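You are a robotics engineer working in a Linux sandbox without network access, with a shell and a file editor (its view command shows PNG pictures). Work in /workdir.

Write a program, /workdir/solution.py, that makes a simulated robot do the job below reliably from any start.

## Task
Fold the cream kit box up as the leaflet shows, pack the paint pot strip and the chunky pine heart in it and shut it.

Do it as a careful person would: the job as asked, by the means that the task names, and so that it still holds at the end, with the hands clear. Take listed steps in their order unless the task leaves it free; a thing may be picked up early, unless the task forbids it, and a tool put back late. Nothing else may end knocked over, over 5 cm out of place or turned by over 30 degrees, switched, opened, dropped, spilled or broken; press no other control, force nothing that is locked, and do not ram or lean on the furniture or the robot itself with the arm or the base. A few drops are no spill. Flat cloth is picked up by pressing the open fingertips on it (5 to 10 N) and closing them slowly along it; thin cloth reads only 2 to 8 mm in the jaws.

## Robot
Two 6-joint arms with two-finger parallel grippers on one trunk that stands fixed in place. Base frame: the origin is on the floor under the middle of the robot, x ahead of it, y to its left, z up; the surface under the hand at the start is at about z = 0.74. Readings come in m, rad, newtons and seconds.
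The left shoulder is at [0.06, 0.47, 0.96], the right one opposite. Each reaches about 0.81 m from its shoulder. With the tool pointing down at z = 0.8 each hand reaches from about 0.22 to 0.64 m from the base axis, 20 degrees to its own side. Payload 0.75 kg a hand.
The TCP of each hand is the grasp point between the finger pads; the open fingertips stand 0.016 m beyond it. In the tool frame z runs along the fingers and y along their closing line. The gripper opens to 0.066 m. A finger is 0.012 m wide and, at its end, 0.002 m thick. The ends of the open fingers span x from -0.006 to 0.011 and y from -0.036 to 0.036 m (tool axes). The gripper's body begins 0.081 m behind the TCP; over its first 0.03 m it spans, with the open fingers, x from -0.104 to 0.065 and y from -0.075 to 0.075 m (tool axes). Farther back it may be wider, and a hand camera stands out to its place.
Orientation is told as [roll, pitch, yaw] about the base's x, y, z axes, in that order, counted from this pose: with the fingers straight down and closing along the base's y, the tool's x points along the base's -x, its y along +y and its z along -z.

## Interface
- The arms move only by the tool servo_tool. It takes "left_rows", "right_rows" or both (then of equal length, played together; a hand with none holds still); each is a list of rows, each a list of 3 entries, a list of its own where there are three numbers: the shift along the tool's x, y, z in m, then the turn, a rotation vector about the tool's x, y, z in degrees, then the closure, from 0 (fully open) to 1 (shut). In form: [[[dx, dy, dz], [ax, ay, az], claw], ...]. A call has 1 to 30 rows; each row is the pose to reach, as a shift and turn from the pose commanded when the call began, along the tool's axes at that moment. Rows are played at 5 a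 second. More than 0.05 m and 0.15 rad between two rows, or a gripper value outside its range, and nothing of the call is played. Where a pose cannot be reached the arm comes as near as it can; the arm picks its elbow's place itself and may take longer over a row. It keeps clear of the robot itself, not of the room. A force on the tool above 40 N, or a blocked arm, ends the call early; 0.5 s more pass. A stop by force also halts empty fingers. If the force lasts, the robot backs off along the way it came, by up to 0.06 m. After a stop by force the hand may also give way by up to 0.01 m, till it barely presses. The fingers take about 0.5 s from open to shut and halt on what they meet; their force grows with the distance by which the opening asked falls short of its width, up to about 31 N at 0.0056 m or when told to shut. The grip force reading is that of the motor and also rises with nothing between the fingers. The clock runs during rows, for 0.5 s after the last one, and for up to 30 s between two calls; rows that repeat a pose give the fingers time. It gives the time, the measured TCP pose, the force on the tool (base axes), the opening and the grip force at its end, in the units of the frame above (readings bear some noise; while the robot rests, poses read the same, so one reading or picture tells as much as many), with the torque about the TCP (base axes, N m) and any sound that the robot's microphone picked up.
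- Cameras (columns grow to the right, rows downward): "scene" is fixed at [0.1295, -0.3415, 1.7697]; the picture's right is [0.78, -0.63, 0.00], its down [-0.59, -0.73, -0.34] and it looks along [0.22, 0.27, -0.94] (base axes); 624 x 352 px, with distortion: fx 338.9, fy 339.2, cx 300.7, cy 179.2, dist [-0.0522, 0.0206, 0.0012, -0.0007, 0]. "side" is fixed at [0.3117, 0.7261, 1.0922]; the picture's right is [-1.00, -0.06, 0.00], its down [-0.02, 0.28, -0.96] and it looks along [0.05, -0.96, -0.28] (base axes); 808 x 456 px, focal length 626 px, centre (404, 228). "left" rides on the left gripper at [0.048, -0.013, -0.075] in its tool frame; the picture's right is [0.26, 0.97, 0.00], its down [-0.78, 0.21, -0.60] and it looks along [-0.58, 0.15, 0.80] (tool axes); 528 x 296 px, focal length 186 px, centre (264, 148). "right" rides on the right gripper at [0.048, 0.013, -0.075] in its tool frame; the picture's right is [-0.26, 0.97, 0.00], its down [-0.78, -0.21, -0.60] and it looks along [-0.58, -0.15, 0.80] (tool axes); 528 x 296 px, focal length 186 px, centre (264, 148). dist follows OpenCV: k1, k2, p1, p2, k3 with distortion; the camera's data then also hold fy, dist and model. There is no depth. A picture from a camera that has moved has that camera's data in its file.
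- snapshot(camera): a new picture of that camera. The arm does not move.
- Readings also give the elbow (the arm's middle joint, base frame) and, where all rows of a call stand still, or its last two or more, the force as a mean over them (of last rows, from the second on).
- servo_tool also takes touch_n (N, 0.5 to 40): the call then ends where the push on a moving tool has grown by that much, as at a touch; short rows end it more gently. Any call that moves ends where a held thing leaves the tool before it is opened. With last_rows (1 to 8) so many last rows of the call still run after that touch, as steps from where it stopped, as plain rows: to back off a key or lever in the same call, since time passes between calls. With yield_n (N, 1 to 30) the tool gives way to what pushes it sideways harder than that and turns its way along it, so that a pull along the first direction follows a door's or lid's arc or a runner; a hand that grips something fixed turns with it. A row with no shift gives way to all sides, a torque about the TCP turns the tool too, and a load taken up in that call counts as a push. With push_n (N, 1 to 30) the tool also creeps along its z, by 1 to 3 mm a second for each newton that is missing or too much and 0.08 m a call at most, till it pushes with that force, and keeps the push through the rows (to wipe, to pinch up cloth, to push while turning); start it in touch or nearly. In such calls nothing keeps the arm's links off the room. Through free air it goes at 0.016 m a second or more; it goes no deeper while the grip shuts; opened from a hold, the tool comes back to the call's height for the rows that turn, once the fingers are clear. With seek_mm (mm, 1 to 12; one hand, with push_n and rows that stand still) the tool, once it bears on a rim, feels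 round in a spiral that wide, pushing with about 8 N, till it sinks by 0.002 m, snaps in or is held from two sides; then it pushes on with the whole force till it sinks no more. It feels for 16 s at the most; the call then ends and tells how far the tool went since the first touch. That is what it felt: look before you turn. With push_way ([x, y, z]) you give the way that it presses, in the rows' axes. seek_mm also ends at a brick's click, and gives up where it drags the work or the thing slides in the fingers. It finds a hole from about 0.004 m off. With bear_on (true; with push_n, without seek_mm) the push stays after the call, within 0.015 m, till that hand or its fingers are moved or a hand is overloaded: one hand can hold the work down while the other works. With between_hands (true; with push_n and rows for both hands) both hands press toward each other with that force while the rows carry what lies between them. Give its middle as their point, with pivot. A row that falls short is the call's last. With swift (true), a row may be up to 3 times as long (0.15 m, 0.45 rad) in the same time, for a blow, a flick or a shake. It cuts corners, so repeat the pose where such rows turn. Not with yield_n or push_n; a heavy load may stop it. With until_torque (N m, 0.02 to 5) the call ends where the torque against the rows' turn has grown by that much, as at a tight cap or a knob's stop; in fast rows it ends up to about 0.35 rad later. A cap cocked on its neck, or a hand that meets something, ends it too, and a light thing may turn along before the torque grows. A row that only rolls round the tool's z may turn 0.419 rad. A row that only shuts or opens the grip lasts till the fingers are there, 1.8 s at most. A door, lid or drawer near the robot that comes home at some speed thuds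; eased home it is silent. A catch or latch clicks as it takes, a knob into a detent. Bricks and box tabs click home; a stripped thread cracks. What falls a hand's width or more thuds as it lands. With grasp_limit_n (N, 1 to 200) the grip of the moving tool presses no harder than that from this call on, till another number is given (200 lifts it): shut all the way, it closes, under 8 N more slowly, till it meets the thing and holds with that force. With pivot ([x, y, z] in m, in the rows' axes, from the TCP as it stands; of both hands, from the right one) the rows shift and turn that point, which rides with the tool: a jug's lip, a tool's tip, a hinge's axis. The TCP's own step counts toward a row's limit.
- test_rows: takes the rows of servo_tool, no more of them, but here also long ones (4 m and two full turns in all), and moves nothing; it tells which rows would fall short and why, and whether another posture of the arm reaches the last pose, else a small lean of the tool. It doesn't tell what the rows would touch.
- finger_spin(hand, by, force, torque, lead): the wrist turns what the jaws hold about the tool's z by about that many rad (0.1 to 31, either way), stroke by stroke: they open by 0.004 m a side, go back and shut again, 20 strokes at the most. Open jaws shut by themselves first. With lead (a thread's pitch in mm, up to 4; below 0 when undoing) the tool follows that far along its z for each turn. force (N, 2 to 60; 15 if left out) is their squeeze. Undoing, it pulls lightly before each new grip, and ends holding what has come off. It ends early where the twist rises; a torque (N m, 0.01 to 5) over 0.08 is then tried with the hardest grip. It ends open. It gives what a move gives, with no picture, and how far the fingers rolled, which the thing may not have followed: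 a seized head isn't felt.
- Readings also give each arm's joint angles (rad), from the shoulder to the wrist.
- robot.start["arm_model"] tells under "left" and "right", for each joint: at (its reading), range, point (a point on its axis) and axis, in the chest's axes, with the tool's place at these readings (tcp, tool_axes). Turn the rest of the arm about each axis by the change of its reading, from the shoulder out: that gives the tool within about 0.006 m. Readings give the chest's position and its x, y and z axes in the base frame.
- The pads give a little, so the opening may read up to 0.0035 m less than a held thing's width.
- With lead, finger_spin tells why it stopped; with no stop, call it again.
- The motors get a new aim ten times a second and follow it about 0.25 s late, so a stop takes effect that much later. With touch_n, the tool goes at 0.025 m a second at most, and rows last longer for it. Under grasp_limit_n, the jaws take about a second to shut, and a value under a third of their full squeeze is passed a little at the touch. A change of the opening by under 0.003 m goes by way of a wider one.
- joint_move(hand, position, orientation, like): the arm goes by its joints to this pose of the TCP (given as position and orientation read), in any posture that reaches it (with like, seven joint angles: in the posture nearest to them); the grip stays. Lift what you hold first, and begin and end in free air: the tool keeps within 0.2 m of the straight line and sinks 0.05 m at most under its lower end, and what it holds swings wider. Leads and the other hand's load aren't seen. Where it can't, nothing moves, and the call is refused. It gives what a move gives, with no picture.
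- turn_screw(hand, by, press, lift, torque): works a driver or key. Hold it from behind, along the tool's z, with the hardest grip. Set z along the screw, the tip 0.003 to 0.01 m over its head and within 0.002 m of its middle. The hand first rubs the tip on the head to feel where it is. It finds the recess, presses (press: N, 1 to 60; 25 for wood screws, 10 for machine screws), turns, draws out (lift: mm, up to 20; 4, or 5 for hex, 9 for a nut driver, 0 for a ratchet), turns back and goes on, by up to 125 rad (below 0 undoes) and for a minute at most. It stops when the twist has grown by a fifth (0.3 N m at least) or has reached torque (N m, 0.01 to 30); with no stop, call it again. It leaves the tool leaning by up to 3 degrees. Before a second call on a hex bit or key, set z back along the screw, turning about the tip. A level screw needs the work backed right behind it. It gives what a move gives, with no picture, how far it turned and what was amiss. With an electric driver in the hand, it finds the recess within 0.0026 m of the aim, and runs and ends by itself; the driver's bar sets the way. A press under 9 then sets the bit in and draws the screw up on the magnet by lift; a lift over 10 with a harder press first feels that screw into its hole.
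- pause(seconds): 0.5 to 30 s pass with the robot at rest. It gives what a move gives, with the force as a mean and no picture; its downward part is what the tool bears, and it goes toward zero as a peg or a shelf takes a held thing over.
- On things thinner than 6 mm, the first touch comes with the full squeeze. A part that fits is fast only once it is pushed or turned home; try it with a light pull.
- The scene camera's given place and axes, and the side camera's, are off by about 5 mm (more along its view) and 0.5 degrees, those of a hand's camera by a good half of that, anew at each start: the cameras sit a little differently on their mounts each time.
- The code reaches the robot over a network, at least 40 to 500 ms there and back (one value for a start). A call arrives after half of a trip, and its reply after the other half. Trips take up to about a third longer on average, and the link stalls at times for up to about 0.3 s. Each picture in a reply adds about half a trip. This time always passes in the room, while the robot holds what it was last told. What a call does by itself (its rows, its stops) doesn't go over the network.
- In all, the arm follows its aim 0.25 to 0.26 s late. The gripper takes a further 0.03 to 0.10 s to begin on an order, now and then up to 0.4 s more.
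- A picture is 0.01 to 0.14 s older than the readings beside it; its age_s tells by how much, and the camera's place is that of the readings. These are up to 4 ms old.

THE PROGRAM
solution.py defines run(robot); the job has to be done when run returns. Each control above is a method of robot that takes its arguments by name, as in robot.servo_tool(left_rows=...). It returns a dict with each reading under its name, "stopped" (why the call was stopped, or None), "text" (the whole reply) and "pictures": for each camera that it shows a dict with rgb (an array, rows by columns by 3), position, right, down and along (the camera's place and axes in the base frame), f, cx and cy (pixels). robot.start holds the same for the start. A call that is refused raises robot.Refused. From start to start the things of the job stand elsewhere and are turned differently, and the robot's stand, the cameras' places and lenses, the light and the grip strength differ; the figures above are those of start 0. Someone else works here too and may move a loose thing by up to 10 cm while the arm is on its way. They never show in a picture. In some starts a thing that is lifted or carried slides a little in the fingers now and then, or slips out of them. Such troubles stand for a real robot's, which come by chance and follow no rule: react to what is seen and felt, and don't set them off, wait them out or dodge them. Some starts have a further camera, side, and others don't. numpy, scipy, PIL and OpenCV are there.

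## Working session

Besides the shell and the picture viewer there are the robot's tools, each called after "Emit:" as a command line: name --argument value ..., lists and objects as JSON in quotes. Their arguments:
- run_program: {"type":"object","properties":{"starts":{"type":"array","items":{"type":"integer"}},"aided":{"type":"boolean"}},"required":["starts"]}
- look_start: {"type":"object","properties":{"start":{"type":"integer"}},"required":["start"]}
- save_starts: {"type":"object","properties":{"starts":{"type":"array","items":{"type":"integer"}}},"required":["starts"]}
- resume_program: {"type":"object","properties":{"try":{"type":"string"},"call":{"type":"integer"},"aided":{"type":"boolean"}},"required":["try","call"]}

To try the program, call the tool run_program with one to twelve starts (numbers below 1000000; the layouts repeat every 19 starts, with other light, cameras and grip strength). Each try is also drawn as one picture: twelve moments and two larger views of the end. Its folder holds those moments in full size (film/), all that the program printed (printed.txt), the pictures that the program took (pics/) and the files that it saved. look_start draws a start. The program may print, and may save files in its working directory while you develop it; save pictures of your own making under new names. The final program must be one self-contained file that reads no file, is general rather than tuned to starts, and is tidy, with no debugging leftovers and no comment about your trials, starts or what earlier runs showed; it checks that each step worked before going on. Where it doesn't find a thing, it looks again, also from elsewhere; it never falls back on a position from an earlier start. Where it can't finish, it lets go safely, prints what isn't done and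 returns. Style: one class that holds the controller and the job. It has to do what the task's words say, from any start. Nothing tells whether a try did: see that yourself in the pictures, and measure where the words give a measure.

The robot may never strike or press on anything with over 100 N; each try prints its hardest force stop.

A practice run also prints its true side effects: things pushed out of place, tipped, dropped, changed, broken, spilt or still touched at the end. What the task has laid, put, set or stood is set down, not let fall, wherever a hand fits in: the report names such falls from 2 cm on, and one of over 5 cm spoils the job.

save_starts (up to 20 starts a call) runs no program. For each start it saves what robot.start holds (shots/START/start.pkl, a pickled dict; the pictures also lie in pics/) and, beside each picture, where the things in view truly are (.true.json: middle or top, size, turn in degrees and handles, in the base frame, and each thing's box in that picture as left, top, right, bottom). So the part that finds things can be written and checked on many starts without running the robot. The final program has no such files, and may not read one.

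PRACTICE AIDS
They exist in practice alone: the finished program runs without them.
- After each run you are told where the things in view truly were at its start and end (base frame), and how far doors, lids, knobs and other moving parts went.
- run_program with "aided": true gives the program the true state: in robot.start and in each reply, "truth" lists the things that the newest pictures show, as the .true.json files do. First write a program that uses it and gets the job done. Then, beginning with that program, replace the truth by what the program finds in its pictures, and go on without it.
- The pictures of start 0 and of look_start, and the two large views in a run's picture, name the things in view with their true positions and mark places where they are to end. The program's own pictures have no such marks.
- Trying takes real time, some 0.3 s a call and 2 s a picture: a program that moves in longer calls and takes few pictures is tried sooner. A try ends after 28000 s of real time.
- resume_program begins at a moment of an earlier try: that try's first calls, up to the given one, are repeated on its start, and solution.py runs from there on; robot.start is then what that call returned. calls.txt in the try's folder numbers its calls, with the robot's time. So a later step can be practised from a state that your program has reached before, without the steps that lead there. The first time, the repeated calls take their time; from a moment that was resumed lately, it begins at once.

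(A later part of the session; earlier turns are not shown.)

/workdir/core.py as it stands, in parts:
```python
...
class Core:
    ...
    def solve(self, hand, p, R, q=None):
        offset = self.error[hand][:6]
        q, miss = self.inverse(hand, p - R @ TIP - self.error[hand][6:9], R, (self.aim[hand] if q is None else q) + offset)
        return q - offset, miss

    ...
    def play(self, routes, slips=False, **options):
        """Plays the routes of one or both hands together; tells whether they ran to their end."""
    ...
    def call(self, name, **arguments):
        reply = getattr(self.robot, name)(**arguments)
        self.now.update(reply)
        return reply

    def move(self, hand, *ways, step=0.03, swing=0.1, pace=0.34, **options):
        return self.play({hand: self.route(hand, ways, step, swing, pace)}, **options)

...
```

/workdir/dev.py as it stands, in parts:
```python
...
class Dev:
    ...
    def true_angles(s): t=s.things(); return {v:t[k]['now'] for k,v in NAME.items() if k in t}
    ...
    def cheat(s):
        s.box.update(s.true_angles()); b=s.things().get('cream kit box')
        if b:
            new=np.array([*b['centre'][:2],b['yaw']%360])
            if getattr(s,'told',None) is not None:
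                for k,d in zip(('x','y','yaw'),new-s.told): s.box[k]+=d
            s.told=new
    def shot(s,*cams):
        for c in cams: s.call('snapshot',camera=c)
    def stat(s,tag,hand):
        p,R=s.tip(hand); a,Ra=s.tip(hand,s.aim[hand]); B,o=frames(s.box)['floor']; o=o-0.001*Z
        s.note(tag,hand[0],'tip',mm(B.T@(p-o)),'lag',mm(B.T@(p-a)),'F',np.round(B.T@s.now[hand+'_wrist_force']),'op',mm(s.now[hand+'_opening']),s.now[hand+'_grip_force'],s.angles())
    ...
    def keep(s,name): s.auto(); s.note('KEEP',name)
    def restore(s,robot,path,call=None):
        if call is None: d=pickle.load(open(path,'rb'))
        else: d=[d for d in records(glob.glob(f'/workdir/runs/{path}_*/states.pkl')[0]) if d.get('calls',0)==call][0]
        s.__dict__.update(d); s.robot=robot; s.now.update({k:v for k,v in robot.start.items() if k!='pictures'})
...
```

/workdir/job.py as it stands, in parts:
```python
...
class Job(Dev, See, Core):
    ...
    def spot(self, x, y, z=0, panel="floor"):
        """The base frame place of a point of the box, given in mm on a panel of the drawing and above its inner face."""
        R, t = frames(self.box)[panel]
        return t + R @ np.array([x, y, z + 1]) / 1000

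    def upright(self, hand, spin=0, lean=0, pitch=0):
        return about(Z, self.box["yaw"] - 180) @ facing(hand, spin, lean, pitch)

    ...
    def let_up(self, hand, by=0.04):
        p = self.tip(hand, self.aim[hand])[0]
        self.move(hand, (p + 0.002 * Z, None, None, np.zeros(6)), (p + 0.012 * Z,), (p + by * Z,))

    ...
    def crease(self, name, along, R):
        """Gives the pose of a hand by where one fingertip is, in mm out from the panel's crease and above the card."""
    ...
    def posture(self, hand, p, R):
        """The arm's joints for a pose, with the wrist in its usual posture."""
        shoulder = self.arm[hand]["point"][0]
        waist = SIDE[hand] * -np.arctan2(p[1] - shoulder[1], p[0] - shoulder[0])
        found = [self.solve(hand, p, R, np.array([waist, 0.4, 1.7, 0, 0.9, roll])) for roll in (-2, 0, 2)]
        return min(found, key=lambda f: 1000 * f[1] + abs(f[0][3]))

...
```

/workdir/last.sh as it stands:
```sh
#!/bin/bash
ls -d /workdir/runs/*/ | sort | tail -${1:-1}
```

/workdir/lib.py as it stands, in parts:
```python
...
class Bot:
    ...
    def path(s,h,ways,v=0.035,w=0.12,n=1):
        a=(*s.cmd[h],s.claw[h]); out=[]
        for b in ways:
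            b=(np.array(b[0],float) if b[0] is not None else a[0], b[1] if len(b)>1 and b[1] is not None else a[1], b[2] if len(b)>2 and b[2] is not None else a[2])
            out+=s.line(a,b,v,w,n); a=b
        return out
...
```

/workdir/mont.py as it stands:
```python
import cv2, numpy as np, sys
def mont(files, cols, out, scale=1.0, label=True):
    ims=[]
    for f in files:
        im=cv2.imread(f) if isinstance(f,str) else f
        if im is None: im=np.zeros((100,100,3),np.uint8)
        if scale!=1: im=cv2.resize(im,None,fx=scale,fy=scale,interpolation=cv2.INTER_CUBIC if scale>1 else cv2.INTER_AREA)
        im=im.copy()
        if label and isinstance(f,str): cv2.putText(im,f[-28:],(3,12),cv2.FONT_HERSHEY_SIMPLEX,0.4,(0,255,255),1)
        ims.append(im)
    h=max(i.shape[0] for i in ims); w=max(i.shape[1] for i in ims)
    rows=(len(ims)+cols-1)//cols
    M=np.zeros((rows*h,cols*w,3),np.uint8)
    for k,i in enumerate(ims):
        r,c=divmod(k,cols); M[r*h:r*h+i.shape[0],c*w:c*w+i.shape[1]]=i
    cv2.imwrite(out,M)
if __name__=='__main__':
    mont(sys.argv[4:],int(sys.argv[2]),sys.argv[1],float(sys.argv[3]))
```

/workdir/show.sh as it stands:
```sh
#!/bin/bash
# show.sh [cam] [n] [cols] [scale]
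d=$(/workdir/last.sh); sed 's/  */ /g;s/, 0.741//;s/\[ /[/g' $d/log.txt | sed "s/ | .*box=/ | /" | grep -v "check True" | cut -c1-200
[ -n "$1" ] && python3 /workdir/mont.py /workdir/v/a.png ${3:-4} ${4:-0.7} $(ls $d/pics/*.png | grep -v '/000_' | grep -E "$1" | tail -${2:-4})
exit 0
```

Emit:
resume_program --try "runs/052_start10" --call 358 --aided true

```text
start 10: the program ran to its end; ended at 728 s after 16 calls; force stops 0; side effects: kit box is still touched; kit box left back ear is still touched; picture: runs/053_start10/film.png
truly, at the start (base frame, m): cream kit box middle [0.382, -0.011, 0.741], turned -172.0 degrees; paint pot strip middle [0.355, 0.302, 0.752], turned -99.0 degrees; cream kit box inside top [0.382, -0.012, 0.742], turned -172.0 degrees; chunky pine heart middle [0.459, 0.251, 0.75], turned 147.0 degrees; cream kit box right side middle [0.28, -0.025, 0.741], turned to -0.0 degrees (shut 90.0, open 0.0); cream kit box back wall middle [0.396, -0.117, 0.741], turned to -0.0 degrees (shut 90.0, open 0.0); cream kit box right back ear middle [0.295, -0.13, 0.741], turned to 0.0 degrees (shut 90.0, open 0.0); cream kit box front wall middle [0.367, 0.095, 0.741], turned to -0.0 degrees (shut 90.0, open 0.0); cream kit box inner wall middle [0.359, 0.152, 0.741], turned to -0.0 degrees (shut 90.0, open 0.0); cream kit box right front ear middle [0.266, 0.081, 0.741], turned to -0.0 degrees (shut 90.0, open 0.0); cream kit box left side middle [0.484, 0.003, 0.741], turned to -0.0 degrees (shut 90.0, open 0.0); cream kit box wall top middle [0.363, 0.124, 0.741], turned to -0.0 degrees (shut 90.0, open 0.0); cream kit box left back ear middle [0.498, -0.102, 0.741], turned to 0.0 degrees (shut 90.0, open 0.0); cream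 kit box left front ear middle [0.469, 0.109, 0.741], turned to -0.0 degrees (shut 90.0, open 0.0); cream kit box lid middle [0.41, -0.218, 0.741], turned to 0.0 degrees (shut 90.0, open 0.0); blue sock middle [0.549, 0.345, 0.744], its own corners (two of the hem, then the upper outer ends) [[0.408, 0.382, 0.745], [0.541, 0.279, 0.745], [0.701, 0.352, 0.746], [0.674, 0.402, 0.747]], the middle of its top edge [0.521, 0.35, 0.741], 100% lying open
truly, at the end (base frame, m): cream kit box middle [0.345, 0.006, 0.741], turned 179.0 degrees; paint pot strip middle [0.355, 0.302, 0.752], turned -99.0 degrees; cream kit box inside top [0.345, 0.005, 0.742], turned 179.0 degrees; chunky pine heart middle [0.459, 0.251, 0.75], turned 147.0 degrees; cream kit box inner wall middle [0.347, 0.096, 0.799], turned to 75.0 degrees (shut 90.0, open 0.0); cream kit box left back ear middle [0.391, -0.078, 0.768], turned to 79.8 degrees (shut 90.0, open 0.0); cream kit box back wall middle [0.342, -0.101, 0.741], turned to 0.4 degrees (shut 90.0, open 0.0); cream kit box right back ear middle [0.293, -0.075, 0.769], turned to 81.1 degrees (shut 90.0, open 0.0); cream kit box wall top middle [0.347, 0.12, 0.786], turned to 29.9 degrees (shut 90.0, open 0.0); cream kit box front wall middle [0.347, 0.103, 0.762], turned to 51.9 degrees (shut 90.0, open 0.0); cream kit box left front ear middle [0.394, 0.085, 0.768], turned to 86.7 degrees (shut 90.0, open 0.0); cream kit box left side middle [0.422, 0.005, 0.768], turned to 88.7 degrees (shut 90.0, open 0.0); cream kit box right front ear middle [0.298, 0.088, 0.769], turned to 84.8 degrees (shut 90.0, open 0.0); cream kit box right side middle [0.267, 0.008, 0.768], turned to 86.3 degrees (shut 90.0, open 0.0); cream kit box lid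 middle [0.34, -0.203, 0.741], turned to -0.4 degrees (shut 90.0, open 0.0); cream kit box left lid wing middle [0.432, -0.209, 0.741], turned to 0.1 degrees (shut 90.0, open 0.0)
truly, parts that move: cream kit box right side turns from 90 (shut) to 0 (open) degrees: -0 at the start, -0 to 89.4 on the way, 86.3 at the end; cream kit box back wall turns from 90 (shut) to 0 (open) degrees: -0 at the start, -0 to 0.5 on the way, 0.4 at the end; cream kit box right back ear turns from 90 (shut) to 0 (open) degrees: 0 at the start, 0 to 81.2 on the way, 81.1 at the end; cream kit box front wall turns from 90 (shut) to 0 (open) degrees: -0 at the start, -0 to 90.5 on the way, 51.9 at the end; cream kit box inner wall turns from 90 (shut) to 0 (open) degrees: -0 at the start, -0 to 126.1 on the way, 75 at the end; cream kit box right front ear turns from 90 (shut) to 0 (open) degrees: -0 at the start, -0 to 90 on the way, 84.8 at the end; cream kit box left side turns from 90 (shut) to 0 (open) degrees: -0 at the start, -0 to 89 on the way, 88.7 at the end; cream kit box wall top turns from 90 (shut) to 0 (open) degrees: -0 at the start, -0 to 57.5 on the way, 29.9 at the end
```

```bash
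cd /workdir; ./show.sh 'left|right' 3 3 1 | sed 's/Rb=[78]. Lb=[78].//' | grep -vE " shut in "
```

```text
[359 706] open in [-18.3 23.5] out [2. 23.4] tilt -0.1 F [5. 3.] 20.3 1.0 Rs=88 Ls=88 Rf=90 Lf=90  front=89 ridge=43 inner=114 box=345,6,178
[360 709] tilted in [-18.7 48.9] out [4.9 21.3] tilt -49.6 F [2. 4.] 36.3 1.5 Rs=87 Ls=87 Rf=89 Lf=89  front=80 ridge=32 inner=86 box=345,6,178
[361 711] touch in [-15.9 47.3] out [3.9 23.6] tilt -50.1 F [-0. 6.] 30.8 14.5 Rs=88 Ls=88 Rf=89 Lf=89  front=83 ridge=13 inner=109 box=345,6,178
[362 713] press in [-15.8 45.6] out [3.3 22.8] tilt -50.0 F [-6. 18.] 29.7 16.8 Rs=88 Ls=88 Rf=89 Lf=89  front=84 ridge=12 inner=114 box=345,6,178
[364 715] press in [-14.6 43.3] out [2.6 22.9] tilt -49.9 F [-3. 25.] 26.7 15.6 Rs=89 Ls=89 Rf=89 Lf=89  front=86 ridge=10 inner=123 box=345,6,178
[365 716] rock 40 in [-14.5 38.6] out [1.6 25.1] tilt -39.9 F [-5. 6.] 21.0 14.0 Rs=89 Ls=89 Rf=90 Lf=90  front=89 ridge=26 inner=123 box=345,6,178
[366 718] rock 30 in [-13. 36.] out [1.3 27.8] tilt -29.8 F [-3. 6.] 16.5 12.0 Rs=89 Ls=89 Rf=90 Lf=90  front=90 ridge=34 inner=125 box=345,6,178
[367 719] rock 20 in [-10.3 32.6] out [1.5 28.3] tilt -20.0 F [-1. 15.] 12.6 11.0 Rs=89 Ls=89 Rf=90 Lf=90  front=90 ridge=43 inner=125 box=345,6,179
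[368 721] rock 10 in [-7.7 29.7] out [1.4 28.1] tilt -10.0 F [-2. 13.] 9.2 9.8 Rs=89 Ls=89 Rf=90 Lf=90  front=90 ridge=52 inner=124 box=345,6,179
[369 723] rock 0 in [-5. 27.3] out [1.8 27.3] tilt -0.1 F [-1. 11.] 6.8 13.6 Rs=89 Ls=89 Rf=90 Lf=90  front=90 ridge=57 inner=122 box=345,6,179
[371 726] open in [-26.4 27.2] out [7.7 27.9] tilt 1.2 F [10. 0.] 34.1 0.4 Rs=89 Ls=89 Rf=89 Lf=89  front=87 ridge=38 inner=103 box=345,6,179
[372 727] free in [-21.1 87.5] out [12.9 87.7] tilt 0.3 F [1. -3.] 34.0 0.1 Rs=86 Ls=89 Rf=85 Lf=87  front=52 ridge=30 inner=75 box=345,6,179
[374 727] KEEP tray
```

```bash
cd /workdir
cat > solution.py <<'E'
import sys; sys.path.insert(0,'/workdir')
from job import *
def run(robot):
    j=Job.__new__(Job); j.restore(robot,'052',358)
    pose = j.crease("front", -50, j.upright("left"))
    j.move("left",j.crease("front", 0, j.upright("left"))(1,1,24,24),pose(1,1,24,24),pace=0.1,slips=True); j.st('open','left')
    j.move("left",pose(1,1,24,5),pace=0.1,slips=True); j.st('clamp','left')
    j.let_up('right',0.07)
    R=j.upright('right',90,15,25)
    j.move('right',(j.spot(52,-30,75),R,1),(j.spot(52,-77,70),R,1)); j.stat('over','right')
    j.shot('right','left','scene')
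    j.move('right',(j.spot(52,-77,57),R,1),step=0.005); j.stat('on','right')
    for f in (5,10,15,20):
        j.move('right',(j.spot(52,-77,54),R,1,np.r_[-f*Z,0,0,0]),slips=True); j.stat(f'press {f}','right')
    j.shot('right','left')
    j.let_up('right',0.07); j.stat('up','right')
    j.move("left",pose(1,6,24,34),pace=0.1,slips=True); j.st('open','left')
    j.move("left", pose(1, 12, 24, 34), pose(1, 12, 90, 34),slips=True); j.st('free','left')
    j.shot('left','scene')
    j.keep('tray')
E
```

```text
(no output)
```

Emit:
resume_program --try "runs/052_start10" --call 358 --aided true

```text
start 10: the program ran to its end; ended at 734 s after 25 calls; force stops 0; side effects: none; picture: runs/054_start10/film.png
truly, at the start (base frame, m): cream kit box middle [0.382, -0.011, 0.741], turned -172.0 degrees; paint pot strip middle [0.355, 0.302, 0.752], turned -99.0 degrees; cream kit box inside top [0.382, -0.012, 0.742], turned -172.0 degrees; chunky pine heart middle [0.459, 0.251, 0.75], turned 147.0 degrees; cream kit box right side middle [0.28, -0.025, 0.741], turned to -0.0 degrees (shut 90.0, open 0.0); cream kit box back wall middle [0.396, -0.117, 0.741], turned to -0.0 degrees (shut 90.0, open 0.0); cream kit box right back ear middle [0.295, -0.13, 0.741], turned to 0.0 degrees (shut 90.0, open 0.0); cream kit box front wall middle [0.367, 0.095, 0.741], turned to -0.0 degrees (shut 90.0, open 0.0); cream kit box inner wall middle [0.359, 0.152, 0.741], turned to -0.0 degrees (shut 90.0, open 0.0); cream kit box right front ear middle [0.266, 0.081, 0.741], turned to -0.0 degrees (shut 90.0, open 0.0); cream kit box left side middle [0.484, 0.003, 0.741], turned to -0.0 degrees (shut 90.0, open 0.0); cream kit box wall top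 middle [0.363, 0.124, 0.741], turned to -0.0 degrees (shut 90.0, open 0.0); cream kit box left back ear middle [0.498, -0.102, 0.741], turned to 0.0 degrees (shut 90.0, open 0.0); cream kit box left front ear middle [0.469, 0.109, 0.741], turned to -0.0 degrees (shut 90.0, open 0.0); cream kit box lid middle [0.41, -0.218, 0.741], turned to 0.0 degrees (shut 90.0, open 0.0); blue sock middle [0.549, 0.345, 0.744], its own corners (two of the hem, then the upper outer ends) [[0.408, 0.382, 0.745], [0.541, 0.279, 0.745], [0.701, 0.352, 0.746], [0.674, 0.402, 0.747]], the middle of its top edge [0.521, 0.35, 0.741], 100% lying open
truly, at the end (base frame, m): cream kit box middle [0.353, 0.004, 0.741], turned 178.0 degrees; paint pot strip middle [0.355, 0.302, 0.752], turned -99.0 degrees; chunky pine heart middle [0.459, 0.251, 0.75], turned 147.0 degrees; cream kit box inner wall middle [0.357, 0.093, 0.798], turned to 75.0 degrees (shut 90.0, open 0.0); cream kit box wall top middle [0.358, 0.117, 0.786], turned to 31.7 degrees (shut 90.0, open 0.0); cream kit box front wall middle [0.357, 0.101, 0.762], turned to 52.0 degrees (shut 90.0, open 0.0); cream kit box right front ear middle [0.308, 0.087, 0.769], turned to 84.8 degrees (shut 90.0, open 0.0); cream kit box right side middle [0.275, 0.008, 0.768], turned to 86.4 degrees (shut 90.0, open 0.0); cream kit box left side middle [0.433, 0.001, 0.767], turned to 83.4 degrees (shut 90.0, open 0.0); cream kit box right back ear middle [0.3, -0.076, 0.769], turned to 80.7 degrees (shut 90.0, open 0.0); cream kit box left back ear middle [0.401, -0.08, 0.77], turned to 80.6 degrees (shut 90.0, open 0.0); cream kit box back wall middle [0.349, -0.103, 0.741], turned to 0.0 degrees (shut 90.0, open 0.0); cream kit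 box right lid wing middle [0.252, -0.205, 0.741], turned to 0.2 degrees (shut 90.0, open 0.0); cream kit box lid middle [0.344, -0.205, 0.741], turned to -0.0 degrees (shut 90.0, open 0.0); kit box leaflet middle [0.683, -0.065, 0.873], turned -97.0 degrees; cream kit box left lid wing middle [0.437, -0.213, 0.741], turned to 0.1 degrees (shut 90.0, open 0.0)
truly, parts that move: cream kit box right side turns from 90 (shut) to 0 (open) degrees: -0 at the start, -0 to 88.1 on the way, 86.4 at the end; cream kit box back wall turns from 90 (shut) to 0 (open) degrees: -0 at the start, -0 to 0.4 on the way, 0 at the end; cream kit box right back ear turns from 90 (shut) to 0 (open) degrees: 0 at the start, 0 to 81.2 on the way, 80.7 at the end; cream kit box front wall turns from 90 (shut) to 0 (open) degrees: -0 at the start, -0 to 90.5 on the way, 52 at the end; cream kit box inner wall turns from 90 (shut) to 0 (open) degrees: -0 at the start, -0 to 124.6 on the way, 75 at the end; cream kit box right front ear turns from 90 (shut) to 0 (open) degrees: -0 at the start, -0 to 90 on the way, 84.8 at the end; cream kit box left side turns from 90 (shut) to 0 (open) degrees: -0 at the start, -0 to 88.1 on the way, 83.4 at the end; cream kit box wall top turns from 90 (shut) to 0 (open) degrees: -0 at the start, -0 to 57.6 on the way, 31.7 at the end
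```

```bash
cd /workdir; ./show.sh 'left|right|scene' 7 4 0.8 | sed 's/Rb=[78]. Lb=[78].//' | grep -vE " shut in "
```

```text
[359 706] open in [-24.5 22.6] out [0.1 22.6] tilt 0.2 F [5. 2.] 24.6 1.2 Rs=87 Ls=87  front=89 ridge=40 inner=111 box=347,5,177
[360 708] clamp in [-8.8 22.3] out [-0.7 22.3] tilt -0.1 F [-5. -0.] 8.1 12.0 Rs=88 Ls=88  front=90 ridge=53 inner=125 box=348,5,177
[361 710] short right [0.3 0.035 0.817] 0.0267 [71. 35. 88. -31. 40. 178.]
[362 714] REPLY right hand out of reach, row 16 (row 16: joint 6 at its end (1 is at the shoulder); short by 0.006 m and 0.035 rad)
[363 715] over r tip [47.4 -26.6 75.6] lag [-0.2 0.3 -0. ] F [1. 3. -1.] op 3.2 0.2 Rs=88 Ls=88  front=90 ridge=57 inner=122 box=351,8,178
[366 715] short right [0.303 0.059 0.807] 0.0046 [72. 40. 81. -28. 42. 178.]
[367 718] REPLY right hand out of reach, row 4 (row 4: joint 6 at its end (1 is at the shoulder); short by 0.005 m and 0.017 rad)
[368 719] on r tip [46.8 -40.2 70.3] lag [-0.1 -0.1 0. ] F [-0. -1. -0.] op 0.3 26.2 Rs=88 Ls=88 Rf=90  front=90 ridge=58 inner=122 box=351,8,178
[368 719] short right [0.304 0.064 0.803] 0.003 [72. 41. 79. -28. 42. 178.]
[369 720] REPLY right hand out of reach, row 1 (row 1: joint 6 at its end (1 is at the shoulder); short by 0.011 m and 0.035 rad)
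[370 721] press 5 r tip [47. -48.8 65.1] lag [-0.1 -0.2 0.2] F [-0. 0. -0.] op 0.3 26.1 Rs=88 Ls=88 Rf=90  front=90 ridge=58 inner=122 box=351,8,178
[370 721] short right [0.304 0.068 0.8 ] 0.0026 [72. 42. 77. -27. 43. 178.]
[371 722] REPLY right hand out of reach, row 1 (row 1: joint 6 at its end (1 is at the shoulder); short by 0.011 m and 0.035 rad)
[372 723] press 10 r tip [47.9 -54. 58.7] lag [-0.1 0. 0.4] F [-0. -2. -1.] op 0.3 26.0 Rs=88 Ls=88 Rf=90  front=90 ridge=58 inner=122 box=351,8,178
[372 723] short right [0.304 0.071 0.797] 0.0024 [72. 43. 76. -27. 44. 178.]
[373 724] REPLY right hand out of reach, row 1 (row 1: joint 6 at its end (1 is at the shoulder); short by 0.01 m and 0.035 rad)
[374 725] press 15 r tip [48.7 -56.3 50.8] lag [-0.1 -0.2 -0. ] F [-1. -2. -0.] op 0.3 25.4 Rs=88 Ls=88 Rf=90  front=90 ridge=58 inner=122 box=351,8,178
[374 725] short right [0.303 0.075 0.794] 0.0083 [72. 44. 75. -28. 44. 178.]
[375 726] REPLY right hand out of reach, row 1 (row 1: joint 6 at its end (1 is at the shoulder); short by 0.007 m and 0.017 rad)
[376 727] press 20 r tip [50.2 -57.3 43.2] lag [0.2 -0.1 -0.1] F [-1. -1. 0.] op 0.3 25.5 Rs=88 Ls=88 Rf=90  front=90 ridge=58 inner=122 box=351,8,178
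[379 729] up r tip [49.1 -55.6 110.8] lag [-0.9 1.6 -2.5] F [-1. -0. -2.] op 0.3 25.5 Rs=88 Ls=88 Rf=90  front=90 ridge=58 inner=122 box=351,8,178
[380 731] open in [-27. 22.3] out [6.7 22.4] tilt 0.1 F [5. 0.] 33.7 0.1 Rs=88 Ls=87 Rf=89  front=88 ridge=40 inner=101 box=352,10,178
[381 733] free in [-22.2 87.2] out [11.6 87.5] tilt 0.4 F [-0. -2.] 33.8 0.1 Rs=86 Ls=84 Rf=85  front=52 ridge=32 inner=75 box=353,4,178
[383 733] KEEP tray
```

```bash
cd /workdir; cat > t.py <<'E'
from job import *
class R: start={}
j=Job.__new__(Job); j.restore(R,'052',358)
for o in [(90,15,25),(70,15,20),(60,15,20),(45,15,20),(60,20,10),(-90,15,25),(-60,15,20),(-45,15,20),(-90,20,15)]:
    q,m=j.posture('right',j.spot(52,-77,55),j.upright('right',*o)); print(o,np.round(np.degrees(q)),round(m,4))
print(np.degrees(j.arm['right']['range']).round())
E
timeout 100 python3 t.py
cat > solution.py <<'E'
import sys; sys.path.insert(0,'/workdir')
from job import *
def run(robot):
    j=Job.__new__(Job); j.restore(robot,'054',360)
    pose = j.crease("front", -50, j.upright("left"))
    j.let_up('right',0.07)
    R=j.upright('right',55,15,20)
    j.cheat()
    j.move('right',(j.spot(52,-30,75),R,1),(j.spot(52,-77,70),R,1)); j.stat('over','right')
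    j.shot('right','left','scene')
    j.move('right',(j.spot(52,-77,57),R,1),step=0.005); j.stat('on','right')
    for f in (5,10,15,20):
        j.move('right',(j.spot(52,-77,54),R,1,np.r_[-f*Z,0,0,0]),slips=True); j.stat(f'press {f}','right')
    j.shot('right','left')
    j.let_up('right',0.07); j.stat('up','right')
    j.move("left",pose(1,6,24,34),pace=0.1,slips=True); j.st('open','left')
    j.move("left", pose(1, 12, 24, 34), pose(1, 12, 90, 34),slips=True); j.st('free','left')
    j.shot('left','scene')
    j.keep('tray')
E
```

```text
(90, 15, 25) [ 73.  45.  73. -28.  45. 178.] 0.02
(70, 15, 20) [ 71.  45.  71. -20.  46. 157.] 0.0
(60, 15, 20) [ 71.  45.  71. -20.  46. 147.] 0.0
(45, 15, 20) [ 71.  46.  71. -20.  46. 132.] 0.0
(60, 20, 10) [ 67.  44.  73.  -2.  42. 133.] 0.0
(-90, 15, 25) [ 73.  46.  71. -28.  46.   4.] 0.0
(-60, 15, 20) [ 71.  46.  69. -20.  47.  27.] 0.0
(-45, 15, 20) [ 71.  46.  69. -20.  47.  42.] 0.0
(-90, 20, 15) [ 69.  44.  74. -11.  41. -10.] 0.0
[[-175.  175.]
 [-104.   70.]
 [   2.  178.]
 [-175.  175.]
 [-105.  126.]
 [-175.  175.]]
```

Emit:
resume_program --try "runs/054_start10" --call 360 --aided true

```text
start 10: the program ran to its end; ended at 729 s after 19 calls; force stops 0; side effects: none; picture: runs/055_start10/film.png
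truly, at the start (base frame, m): cream kit box middle [0.382, -0.011, 0.741], turned -172.0 degrees; paint pot strip middle [0.355, 0.302, 0.752], turned -99.0 degrees; cream kit box inside top [0.382, -0.012, 0.742], turned -172.0 degrees; chunky pine heart middle [0.459, 0.251, 0.75], turned 147.0 degrees; cream kit box right side middle [0.28, -0.025, 0.741], turned to -0.0 degrees (shut 90.0, open 0.0); cream kit box back wall middle [0.396, -0.117, 0.741], turned to -0.0 degrees (shut 90.0, open 0.0); cream kit box right back ear middle [0.295, -0.13, 0.741], turned to 0.0 degrees (shut 90.0, open 0.0); cream kit box front wall middle [0.367, 0.095, 0.741], turned to -0.0 degrees (shut 90.0, open 0.0); cream kit box inner wall middle [0.359, 0.152, 0.741], turned to -0.0 degrees (shut 90.0, open 0.0); cream kit box right front ear middle [0.266, 0.081, 0.741], turned to -0.0 degrees (shut 90.0, open 0.0); cream kit box left side middle [0.484, 0.003, 0.741], turned to -0.0 degrees (shut 90.0, open 0.0); cream kit box wall top middle [0.363, 0.124, 0.741], turned to -0.0 degrees (shut 90.0, open 0.0); cream kit box left back ear middle [0.498, -0.102, 0.741], turned to 0.0 degrees (shut 90.0, open 0.0); cream kit box left front ear middle [0.469, 0.109, 0.741], turned to -0.0 degrees (shut 90.0, open 0.0); cream kit box lid middle [0.41, -0.218, 0.741], turned to 0.0 degrees (shut 90.0, open 0.0); blue sock middle [0.549, 0.345, 0.744], its own corners (two of the hem, then the upper outer ends) [[0.408, 0.382, 0.745], [0.541, 0.279, 0.745], [0.701, 0.352, 0.746], [0.674, 0.402, 0.747]], the middle of its top edge [0.521, 0.35, 0.741], 100% lying open
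truly, at the end (base frame, m): cream kit box middle [0.351, 0.003, 0.741], turned 178.0 degrees; paint pot strip middle [0.355, 0.302, 0.752], turned -99.0 degrees; chunky pine heart middle [0.459, 0.251, 0.75], turned 147.0 degrees; cream kit box inner wall middle [0.355, 0.092, 0.796], turned to 75.0 degrees (shut 90.0, open 0.0); cream kit box wall top middle [0.356, 0.116, 0.786], turned to 35.9 degrees (shut 90.0, open 0.0); cream kit box right front ear middle [0.306, 0.086, 0.769], turned to 84.8 degrees (shut 90.0, open 0.0); cream kit box front wall middle [0.355, 0.1, 0.762], turned to 52.0 degrees (shut 90.0, open 0.0); cream kit box left side middle [0.431, 0.0, 0.767], turned to 83.4 degrees (shut 90.0, open 0.0); cream kit box right side middle [0.274, 0.006, 0.768], turned to 86.4 degrees (shut 90.0, open 0.0); cream kit box left back ear middle [0.399, -0.081, 0.77], turned to 80.6 degrees (shut 90.0, open 0.0); cream kit box right back ear middle [0.299, -0.077, 0.769], turned to 80.8 degrees (shut 90.0, open 0.0); cream kit box back wall middle [0.347, -0.104, 0.741], turned to -0.0 degrees (shut 90.0, open 0.0); cream kit box lid middle [0.343, -0.206, 0.741], turned to 0.0 degrees (shut 90.0, open 0.0); kit box leaflet middle [0.683, -0.065, 0.873], turned -97.0 degrees; cream kit box right lid wing middle [0.25, -0.206, 0.741], turned to 0.2 degrees (shut 90.0, open 0.0); cream kit box left lid wing middle [0.436, -0.213, 0.741], turned to 0.1 degrees (shut 90.0, open 0.0)
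truly, parts that move: cream kit box right side turns from 90 (shut) to 0 (open) degrees: -0 at the start, -0 to 88.4 on the way, 86.4 at the end; cream kit box back wall turns from 90 (shut) to 0 (open) degrees: -0 at the start, -1.4 to 0.4 on the way, -0 at the end; cream kit box right back ear turns from 90 (shut) to 0 (open) degrees: 0 at the start, 0 to 81.2 on the way, 80.8 at the end; cream kit box front wall turns from 90 (shut) to 0 (open) degrees: -0 at the start, -0 to 90.5 on the way, 52 at the end; cream kit box inner wall turns from 90 (shut) to 0 (open) degrees: -0 at the start, -0 to 124.6 on the way, 75 at the end; cream kit box right front ear turns from 90 (shut) to 0 (open) degrees: -0 at the start, -0 to 90 on the way, 84.8 at the end; cream kit box left side turns from 90 (shut) to 0 (open) degrees: -0 at the start, -0 to 88.4 on the way, 83.4 at the end; cream kit box wall top turns from 90 (shut) to 0 (open) degrees: -0 at the start, -0 to 66.8 on the way, 35.9 at the end
```

```bash
cd /workdir; ./show.sh 'left|right|scene' 7 4 0.8 | sed 's/Rb=[78]. Lb=[78].//' | grep -vE " shut in "
```

```text
[362 713] over r tip [52.6 -76. 70.2] lag [0.5 1. -1.8] F [3. 6. 0.] op 0.0 23.5 Rs=88 Ls=88  front=90 ridge=57 inner=122 box=351,8,178
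[366 716] on r tip [52.5 -78.4 59.2] lag [0.5 -1.4 0.2] F [-0. -1. 3.] op 0.0 22.9 Rs=88 Ls=88 Rf=90  front=90 ridge=58 inner=122 box=352,8,178
[367 717] press 5 r tip [52.5 -79.2 59. ] lag [0.5 -2.2 3. ] F [1. 2. 14.] op 0.0 23.8 Rs=88 Ls=88 Rf=90  front=90 ridge=58 inner=121 back=-1 box=352,8,177 tilt=1
[368 718] press 10 r tip [52.4 -79.2 58.9] lag [0.4 -2.2 2.9] F [0. 0. 19.] op 0.0 23.9 Rs=88 Ls=88 Rf=90  front=90 ridge=58 inner=121 back=-1 box=352,9,178 tilt=1
[369 719] press 15 r tip [52.5 -79.3 58.9] lag [0.4 -2.3 2.9] F [1. 0. 24.] op 0.0 24.2 Rs=88 Ls=88 Rf=90  front=90 ridge=59 inner=121 back=-1 box=352,9,178 tilt=1
[370 720] press 20 r tip [52.4 -79.3 58.8] lag [0.4 -2.3 2.8] F [-1. 1. 28.] op 0.0 23.7 Rs=88 Ls=88 Rf=90  front=90 ridge=61 inner=119 back=-1 box=352,9,178 tilt=1
[373 723] REPLY right hand out of reach, row 6 (row 6: the arm would meet the other arm; short by 0.012 m and 0.0 rad)
[374 724] up r tip [52.3 -77.2 110.1] lag [0.5 -0.4 0.6] F [-1. 2. 1.] op 0.0 24.0 Rs=88 Ls=88 Rf=90  front=90 ridge=67 inner=113 box=352,9,178
[375 725] REPLY left hand out of reach, row 4 (row 4: the arm would meet the other arm; short by 0.003 m and 0.0 rad)
[376 726] open in [-15.9 23.3] out [6.7 23.5] tilt 0.5 F [2. -0.] 22.6 0.7 Rs=88 Ls=87 Rf=90  front=89 ridge=50 inner=105 box=352,10,178
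[377 728] free in [-22. 88.9] out [11.4 89. ] tilt 0.2 F [-0. -2.] 33.4 0.1 Rs=86 Ls=84 Rf=85  front=52 ridge=36 inner=75 box=351,3,178
[379 728] KEEP tray
```

View /workdir/v/a.png

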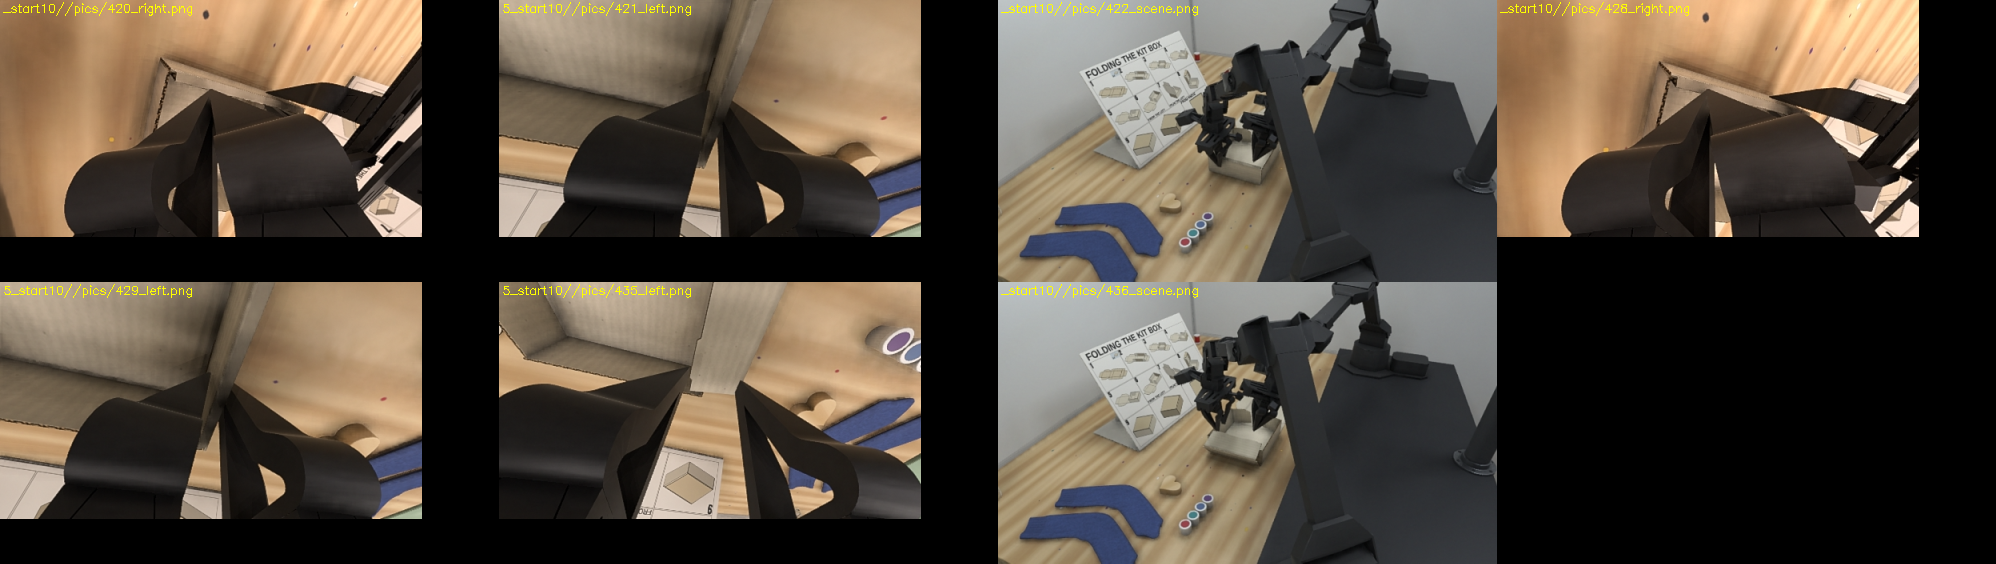

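```bash
cd /workdir; cat > solution.py <<'E'
import sys; sys.path.insert(0,'/workdir')
from job import *
def run(robot):
    j=Job.__new__(Job); j.restore(robot,'055',366)
    pose = j.crease("front", -50, j.upright("left"))
    R=j.tip('right',j.aim['right'])[1]
    j.move("left",pose(1,1,24,12),pace=0.05,slips=True); j.st('loose','left')
    for f in (5,10,15,20):
        j.move('right',(j.spot(52,-77,53),R,1,np.r_[-f*Z,0,0,0]),slips=True); j.stat(f'press {f}','right')
    j.call('pause',seconds=2); j.stat('wait','right')
    j.move("left",pose(1,1,24,5),pace=0.05,slips=True); j.st('clamp','left')
    j.call('pause',seconds=2); j.stat('wait','right')
    j.shot('right','left')
    j.move('right',(j.spot(52,-77,60),R,1,np.zeros(6)),(j.spot(60,-30,90),)); j.stat('up','right')
    j.move("left",pose(1,6,24,34),pace=0.1,slips=True); j.st('open','left')
    j.move("left", pose(1, 12, 24, 34), pose(1, 12, 90, 34),slips=True); j.st('free','left')
    j.shot('left','scene')
    j.keep('tray')
E
```

```text
(no output)
```

Emit:
resume_program --try "runs/055_start10" --call 366 --aided true

```text
start 10: the program ran to its end; ended at 737 s after 15 calls; force stops 0; side effects: none; picture: runs/056_start10/film.png
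truly, at the start (base frame, m): cream kit box middle [0.382, -0.011, 0.741], turned -172.0 degrees; paint pot strip middle [0.355, 0.302, 0.752], turned -99.0 degrees; cream kit box inside top [0.382, -0.012, 0.742], turned -172.0 degrees; chunky pine heart middle [0.459, 0.251, 0.75], turned 147.0 degrees; cream kit box right side middle [0.28, -0.025, 0.741], turned to -0.0 degrees (shut 90.0, open 0.0); cream kit box back wall middle [0.396, -0.117, 0.741], turned to -0.0 degrees (shut 90.0, open 0.0); cream kit box right back ear middle [0.295, -0.13, 0.741], turned to 0.0 degrees (shut 90.0, open 0.0); cream kit box front wall middle [0.367, 0.095, 0.741], turned to -0.0 degrees (shut 90.0, open 0.0); cream kit box inner wall middle [0.359, 0.152, 0.741], turned to -0.0 degrees (shut 90.0, open 0.0); cream kit box right front ear middle [0.266, 0.081, 0.741], turned to -0.0 degrees (shut 90.0, open 0.0); cream kit box left side middle [0.484, 0.003, 0.741], turned to -0.0 degrees (shut 90.0, open 0.0); cream kit box wall top middle [0.363, 0.124, 0.741], turned to -0.0 degrees (shut 90.0, open 0.0); cream kit box left back ear middle [0.498, -0.102, 0.741], turned to 0.0 degrees (shut 90.0, open 0.0); cream kit box left front ear middle [0.469, 0.109, 0.741], turned to -0.0 degrees (shut 90.0, open 0.0); cream kit box lid middle [0.41, -0.218, 0.741], turned to 0.0 degrees (shut 90.0, open 0.0); blue sock middle [0.549, 0.345, 0.744], its own corners (two of the hem, then the upper outer ends) [[0.408, 0.382, 0.745], [0.541, 0.279, 0.745], [0.701, 0.352, 0.746], [0.674, 0.402, 0.747]], the middle of its top edge [0.521, 0.35, 0.741], 100% lying open
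truly, at the end (base frame, m): cream kit box middle [0.355, 0.005, 0.741], turned 178.0 degrees; paint pot strip middle [0.355, 0.302, 0.752], turned -99.0 degrees; chunky pine heart middle [0.459, 0.251, 0.75], turned 147.0 degrees; cream kit box inner wall middle [0.359, 0.092, 0.795], turned to 72.7 degrees (shut 90.0, open 0.0); cream kit box right side middle [0.277, 0.008, 0.768], turned to 86.4 degrees (shut 90.0, open 0.0); cream kit box wall top middle [0.36, 0.118, 0.786], turned to 40.3 degrees (shut 90.0, open 0.0); cream kit box right front ear middle [0.31, 0.087, 0.769], turned to 84.9 degrees (shut 90.0, open 0.0); cream kit box front wall middle [0.359, 0.102, 0.762], turned to 52.3 degrees (shut 90.0, open 0.0); cream kit box left side middle [0.433, 0.002, 0.768], turned to 85.4 degrees (shut 90.0, open 0.0); cream kit box right back ear middle [0.302, -0.075, 0.769], turned to 80.7 degrees (shut 90.0, open 0.0); cream kit box left back ear middle [0.401, -0.079, 0.77], turned to 80.6 degrees (shut 90.0, open 0.0); cream kit box back wall middle [0.35, -0.102, 0.741], turned to -0.0 degrees (shut 90.0, open 0.0); cream kit box right lid wing middle [0.253, -0.204, 0.741], turned to 0.2 degrees (shut 90.0, open 0.0); cream kit box lid middle [0.346, -0.204, 0.741], turned to 0.0 degrees (shut 90.0, open 0.0); cream kit box left lid wing middle [0.438, -0.212, 0.741], turned to 0.1 degrees (shut 90.0, open 0.0); kit box leaflet middle [0.683, -0.065, 0.873], turned -97.0 degrees
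truly, parts that move: cream kit box right side turns from 90 (shut) to 0 (open) degrees: -0 at the start, -0 to 88.5 on the way, 86.4 at the end; cream kit box back wall turns from 90 (shut) to 0 (open) degrees: -0 at the start, -1.4 to 0.4 on the way, -0 at the end; cream kit box right back ear turns from 90 (shut) to 0 (open) degrees: 0 at the start, 0 to 81.2 on the way, 80.7 at the end; cream kit box front wall turns from 90 (shut) to 0 (open) degrees: -0 at the start, -0 to 90.5 on the way, 52.3 at the end; cream kit box inner wall turns from 90 (shut) to 0 (open) degrees: -0 at the start, -0 to 124.6 on the way, 72.7 at the end; cream kit box right front ear turns from 90 (shut) to 0 (open) degrees: -0 at the start, -0 to 89.6 on the way, 84.9 at the end; cream kit box left side turns from 90 (shut) to 0 (open) degrees: -0 at the start, -0 to 88.5 on the way, 85.4 at the end; cream kit box wall top turns from 90 (shut) to 0 (open) degrees: -0 at the start, -0 to 75 on the way, 40.3 at the end
```

```bash
cd /workdir; ./show.sh | sed 's/Rb=[78]. Lb=[78].//' | grep -vE " shut in "
```

```text
[367 718] loose in [-11.7 22.3] out [0.4 22.3] tilt 0.2 F [1. 2.] 12.1 1.6 Rs=88 Ls=88  front=90 ridge=54 inner=116 box=352,7,177
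[368 719] press 5 r tip [50.7 -79.6 59.1] lag [-1.3 -2.6 4.1] F [0. 3. 16.] op 0.1 23.6 Rs=88 Ls=88  front=90 ridge=56 inner=115 back=-1 box=352,7,177 tilt=1
[369 720] press 10 r tip [50.5 -78.8 58.3] lag [-1.5 -1.8 3.3] F [1. 1. 18.] op 0.1 24.0 Rs=88 Ls=88  front=89 ridge=69 inner=104 back=-1 box=352,7,177 tilt=1
[370 721] press 15 r tip [50.7 -78.1 57.4] lag [-1.4 -1.1 2.4] F [2. 5. 26.] op 0.1 23.7 Rs=88 Ls=88  front=89 ridge=75 inner=98 box=352,7,177
[371 722] press 20 r tip [50.7 -78.1 57.3] lag [-1.3 -1.1 2.3] F [-1. -1. 31.] op 0.1 24.2 Rs=88 Ls=88  front=89 ridge=75 inner=98 box=352,7,177
[372 725] wait r tip [50.7 -78.1 57.4] lag [-1.3 -1.1 2.4] F [0. -2. 32.] op 0.1 23.4 Rs=88 Ls=88  front=89 ridge=75 inner=98 box=352,7,177
[373 727] clamp in [-9.2 21.3] out [0.5 21.3] tilt -0.1 F [-9. -4.] 9.7 19.9 Rs=88 Ls=88  front=89 ridge=73 inner=102 box=352,8,177
[374 730] wait r tip [50.7 -78.2 57.6] lag [-1.3 -1.2 2.6] F [-1. -2. 31.] op 0.1 24.1 Rs=88 Ls=88  front=89 ridge=73 inner=102 box=353,8,177
[377 732] up r tip [59. -31.1 88. ] lag [-1. -1.1 -4. ] F [-2. -6. -1.] op 0.1 24.1 Rs=88 Ls=88 Rf=90  front=90 ridge=71 inner=110 box=354,8,177
[378 734] open in [-27.6 22.1] out [6.4 22.3] tilt 0.3 F [4. 1.] 34.0 0.2 Rs=88 Ls=88 Rf=89  front=87 ridge=50 inner=92 box=355,10,178
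[379 736] free in [-21.4 87.2] out [12.3 87.3] tilt 0.2 F [-1. -2.] 33.7 0.0 Rs=86 Ls=85 Rf=85  front=52 ridge=40 inner=73 box=355,5,178
[381 736] KEEP tray
```

```bash
cd /workdir
cat > solution.py <<'E'
import sys; sys.path.insert(0,'/workdir')
from job import *
def run(robot):
    j=Job.__new__(Job); j.restore(robot,'055',366)
    pose = j.crease("front", -50, j.upright("left"))
    R=j.tip('right',j.aim['right'])[1]
    for k in range(2):
        j.move("left",pose(1,1,24,14),pace=0.05,slips=True); j.st('loose','left')
        p,Rl,_,w=pose(1,1,24,7)
        j.play({'left':[(j.solve('left',p,Rl)[0],1,w)]*5},grasp_limit_n=3,slips=True); j.st('light','left')
        for f in (10,20):
            j.move('right',(j.spot(52,-77,53),R,1,np.r_[-f*Z,0,0,0]),slips=True); j.stat(f'press {f}','right')
        j.call('pause',seconds=2); j.stat('wait','right'); j.st('wait','left')
        j.move('right',(j.spot(52,-77,60),R,1,np.zeros(6))); j.stat('up','right')
        if j.true_angles()['ridge']>82: break
    j.move('right',(j.spot(60,-30,90),)); j.stat('up','right')
    j.move("left",pose(1,6,24,34),pace=0.1,slips=True,grasp_limit_n=200); j.st('open','left')
    j.move("left", pose(1, 12, 24, 34), pose(1, 12, 90, 34),slips=True); j.st('free','left')
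    j.shot('left','scene')
    j.keep('tray')
E
```

```text
(no output)
```

Emit:
resume_program --try "runs/055_start10" --call 366 --aided true

```text
start 10: the program ran to its end; ended at 743 s after 17 calls; force stops 0; side effects: none; picture: runs/057_start10/film.png
truly, at the start (base frame, m): cream kit box middle [0.382, -0.011, 0.741], turned -172.0 degrees; paint pot strip middle [0.355, 0.302, 0.752], turned -99.0 degrees; cream kit box inside top [0.382, -0.012, 0.742], turned -172.0 degrees; chunky pine heart middle [0.459, 0.251, 0.75], turned 147.0 degrees; cream kit box right side middle [0.28, -0.025, 0.741], turned to -0.0 degrees (shut 90.0, open 0.0); cream kit box back wall middle [0.396, -0.117, 0.741], turned to -0.0 degrees (shut 90.0, open 0.0); cream kit box right back ear middle [0.295, -0.13, 0.741], turned to 0.0 degrees (shut 90.0, open 0.0); cream kit box front wall middle [0.367, 0.095, 0.741], turned to -0.0 degrees (shut 90.0, open 0.0); cream kit box inner wall middle [0.359, 0.152, 0.741], turned to -0.0 degrees (shut 90.0, open 0.0); cream kit box right front ear middle [0.266, 0.081, 0.741], turned to -0.0 degrees (shut 90.0, open 0.0); cream kit box left side middle [0.484, 0.003, 0.741], turned to -0.0 degrees (shut 90.0, open 0.0); cream kit box wall top middle [0.363, 0.124, 0.741], turned to -0.0 degrees (shut 90.0, open 0.0); cream kit box left back ear middle [0.498, -0.102, 0.741], turned to 0.0 degrees (shut 90.0, open 0.0); cream kit box left front ear middle [0.469, 0.109, 0.741], turned to -0.0 degrees (shut 90.0, open 0.0); cream kit box lid middle [0.41, -0.218, 0.741], turned to 0.0 degrees (shut 90.0, open 0.0); blue sock middle [0.549, 0.345, 0.744], its own corners (two of the hem, then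 the upper outer ends) [[0.408, 0.382, 0.745], [0.541, 0.279, 0.745], [0.701, 0.352, 0.746], [0.674, 0.402, 0.747]], the middle of its top edge [0.521, 0.35, 0.741], 100% lying open
truly, at the end (base frame, m): cream kit box middle [0.357, 0.004, 0.741], turned 178.0 degrees; paint pot strip middle [0.355, 0.302, 0.752], turned -99.0 degrees; chunky pine heart middle [0.459, 0.251, 0.75], turned 147.0 degrees; cream kit box inner wall middle [0.361, 0.092, 0.795], turned to 74.1 degrees (shut 90.0, open 0.0); cream kit box right side middle [0.279, 0.007, 0.768], turned to 86.4 degrees (shut 90.0, open 0.0); cream kit box wall top middle [0.362, 0.117, 0.786], turned to 38.1 degrees (shut 90.0, open 0.0); cream kit box right front ear middle [0.312, 0.086, 0.769], turned to 84.9 degrees (shut 90.0, open 0.0); cream kit box front wall middle [0.361, 0.101, 0.762], turned to 52.0 degrees (shut 90.0, open 0.0); cream kit box left side middle [0.436, 0.001, 0.768], turned to 84.4 degrees (shut 90.0, open 0.0); cream kit box right back ear middle [0.304, -0.076, 0.769], turned to 80.6 degrees (shut 90.0, open 0.0); cream kit box left back ear middle [0.404, -0.08, 0.77], turned to 80.5 degrees (shut 90.0, open 0.0); cream kit box back wall middle [0.353, -0.103, 0.741], turned to -0.0 degrees (shut 90.0, open 0.0); cream kit box right lid wing middle [0.256, -0.205, 0.741], turned to 0.2 degrees (shut 90.0, open 0.0); cream kit box lid middle [0.348, -0.205, 0.741], turned to 0.0 degrees (shut 90.0, open 0.0); cream kit box left lid wing middle [0.441, -0.213, 0.741], turned to 0.2 degrees (shut 90.0, open 0.0); kit box leaflet middle [0.683, -0.065, 0.873], turned -97.0 degrees
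truly, parts that move: cream kit box right side turns from 90 (shut) to 0 (open) degrees: -0 at the start, -0 to 88.6 on the way, 86.4 at the end; cream kit box back wall turns from 90 (shut) to 0 (open) degrees: -0 at the start, -1.9 to 0.1 on the way, -0 at the end; cream kit box right back ear turns from 90 (shut) to 0 (open) degrees: 0 at the start, 0 to 81.1 on the way, 80.6 at the end; cream kit box front wall turns from 90 (shut) to 0 (open) degrees: -0 at the start, -0 to 90.5 on the way, 52 at the end; cream kit box inner wall turns from 90 (shut) to 0 (open) degrees: -0 at the start, -0 to 122.3 on the way, 74.1 at the end; cream kit box right front ear turns from 90 (shut) to 0 (open) degrees: -0 at the start, -0 to 90 on the way, 84.9 at the end; cream kit box left side turns from 90 (shut) to 0 (open) degrees: -0 at the start, -0 to 88.6 on the way, 84.4 at the end; cream kit box wall top turns from 90 (shut) to 0 (open) degrees: -0 at the start, -0 to 72.2 on the way, 38.1 at the end
```

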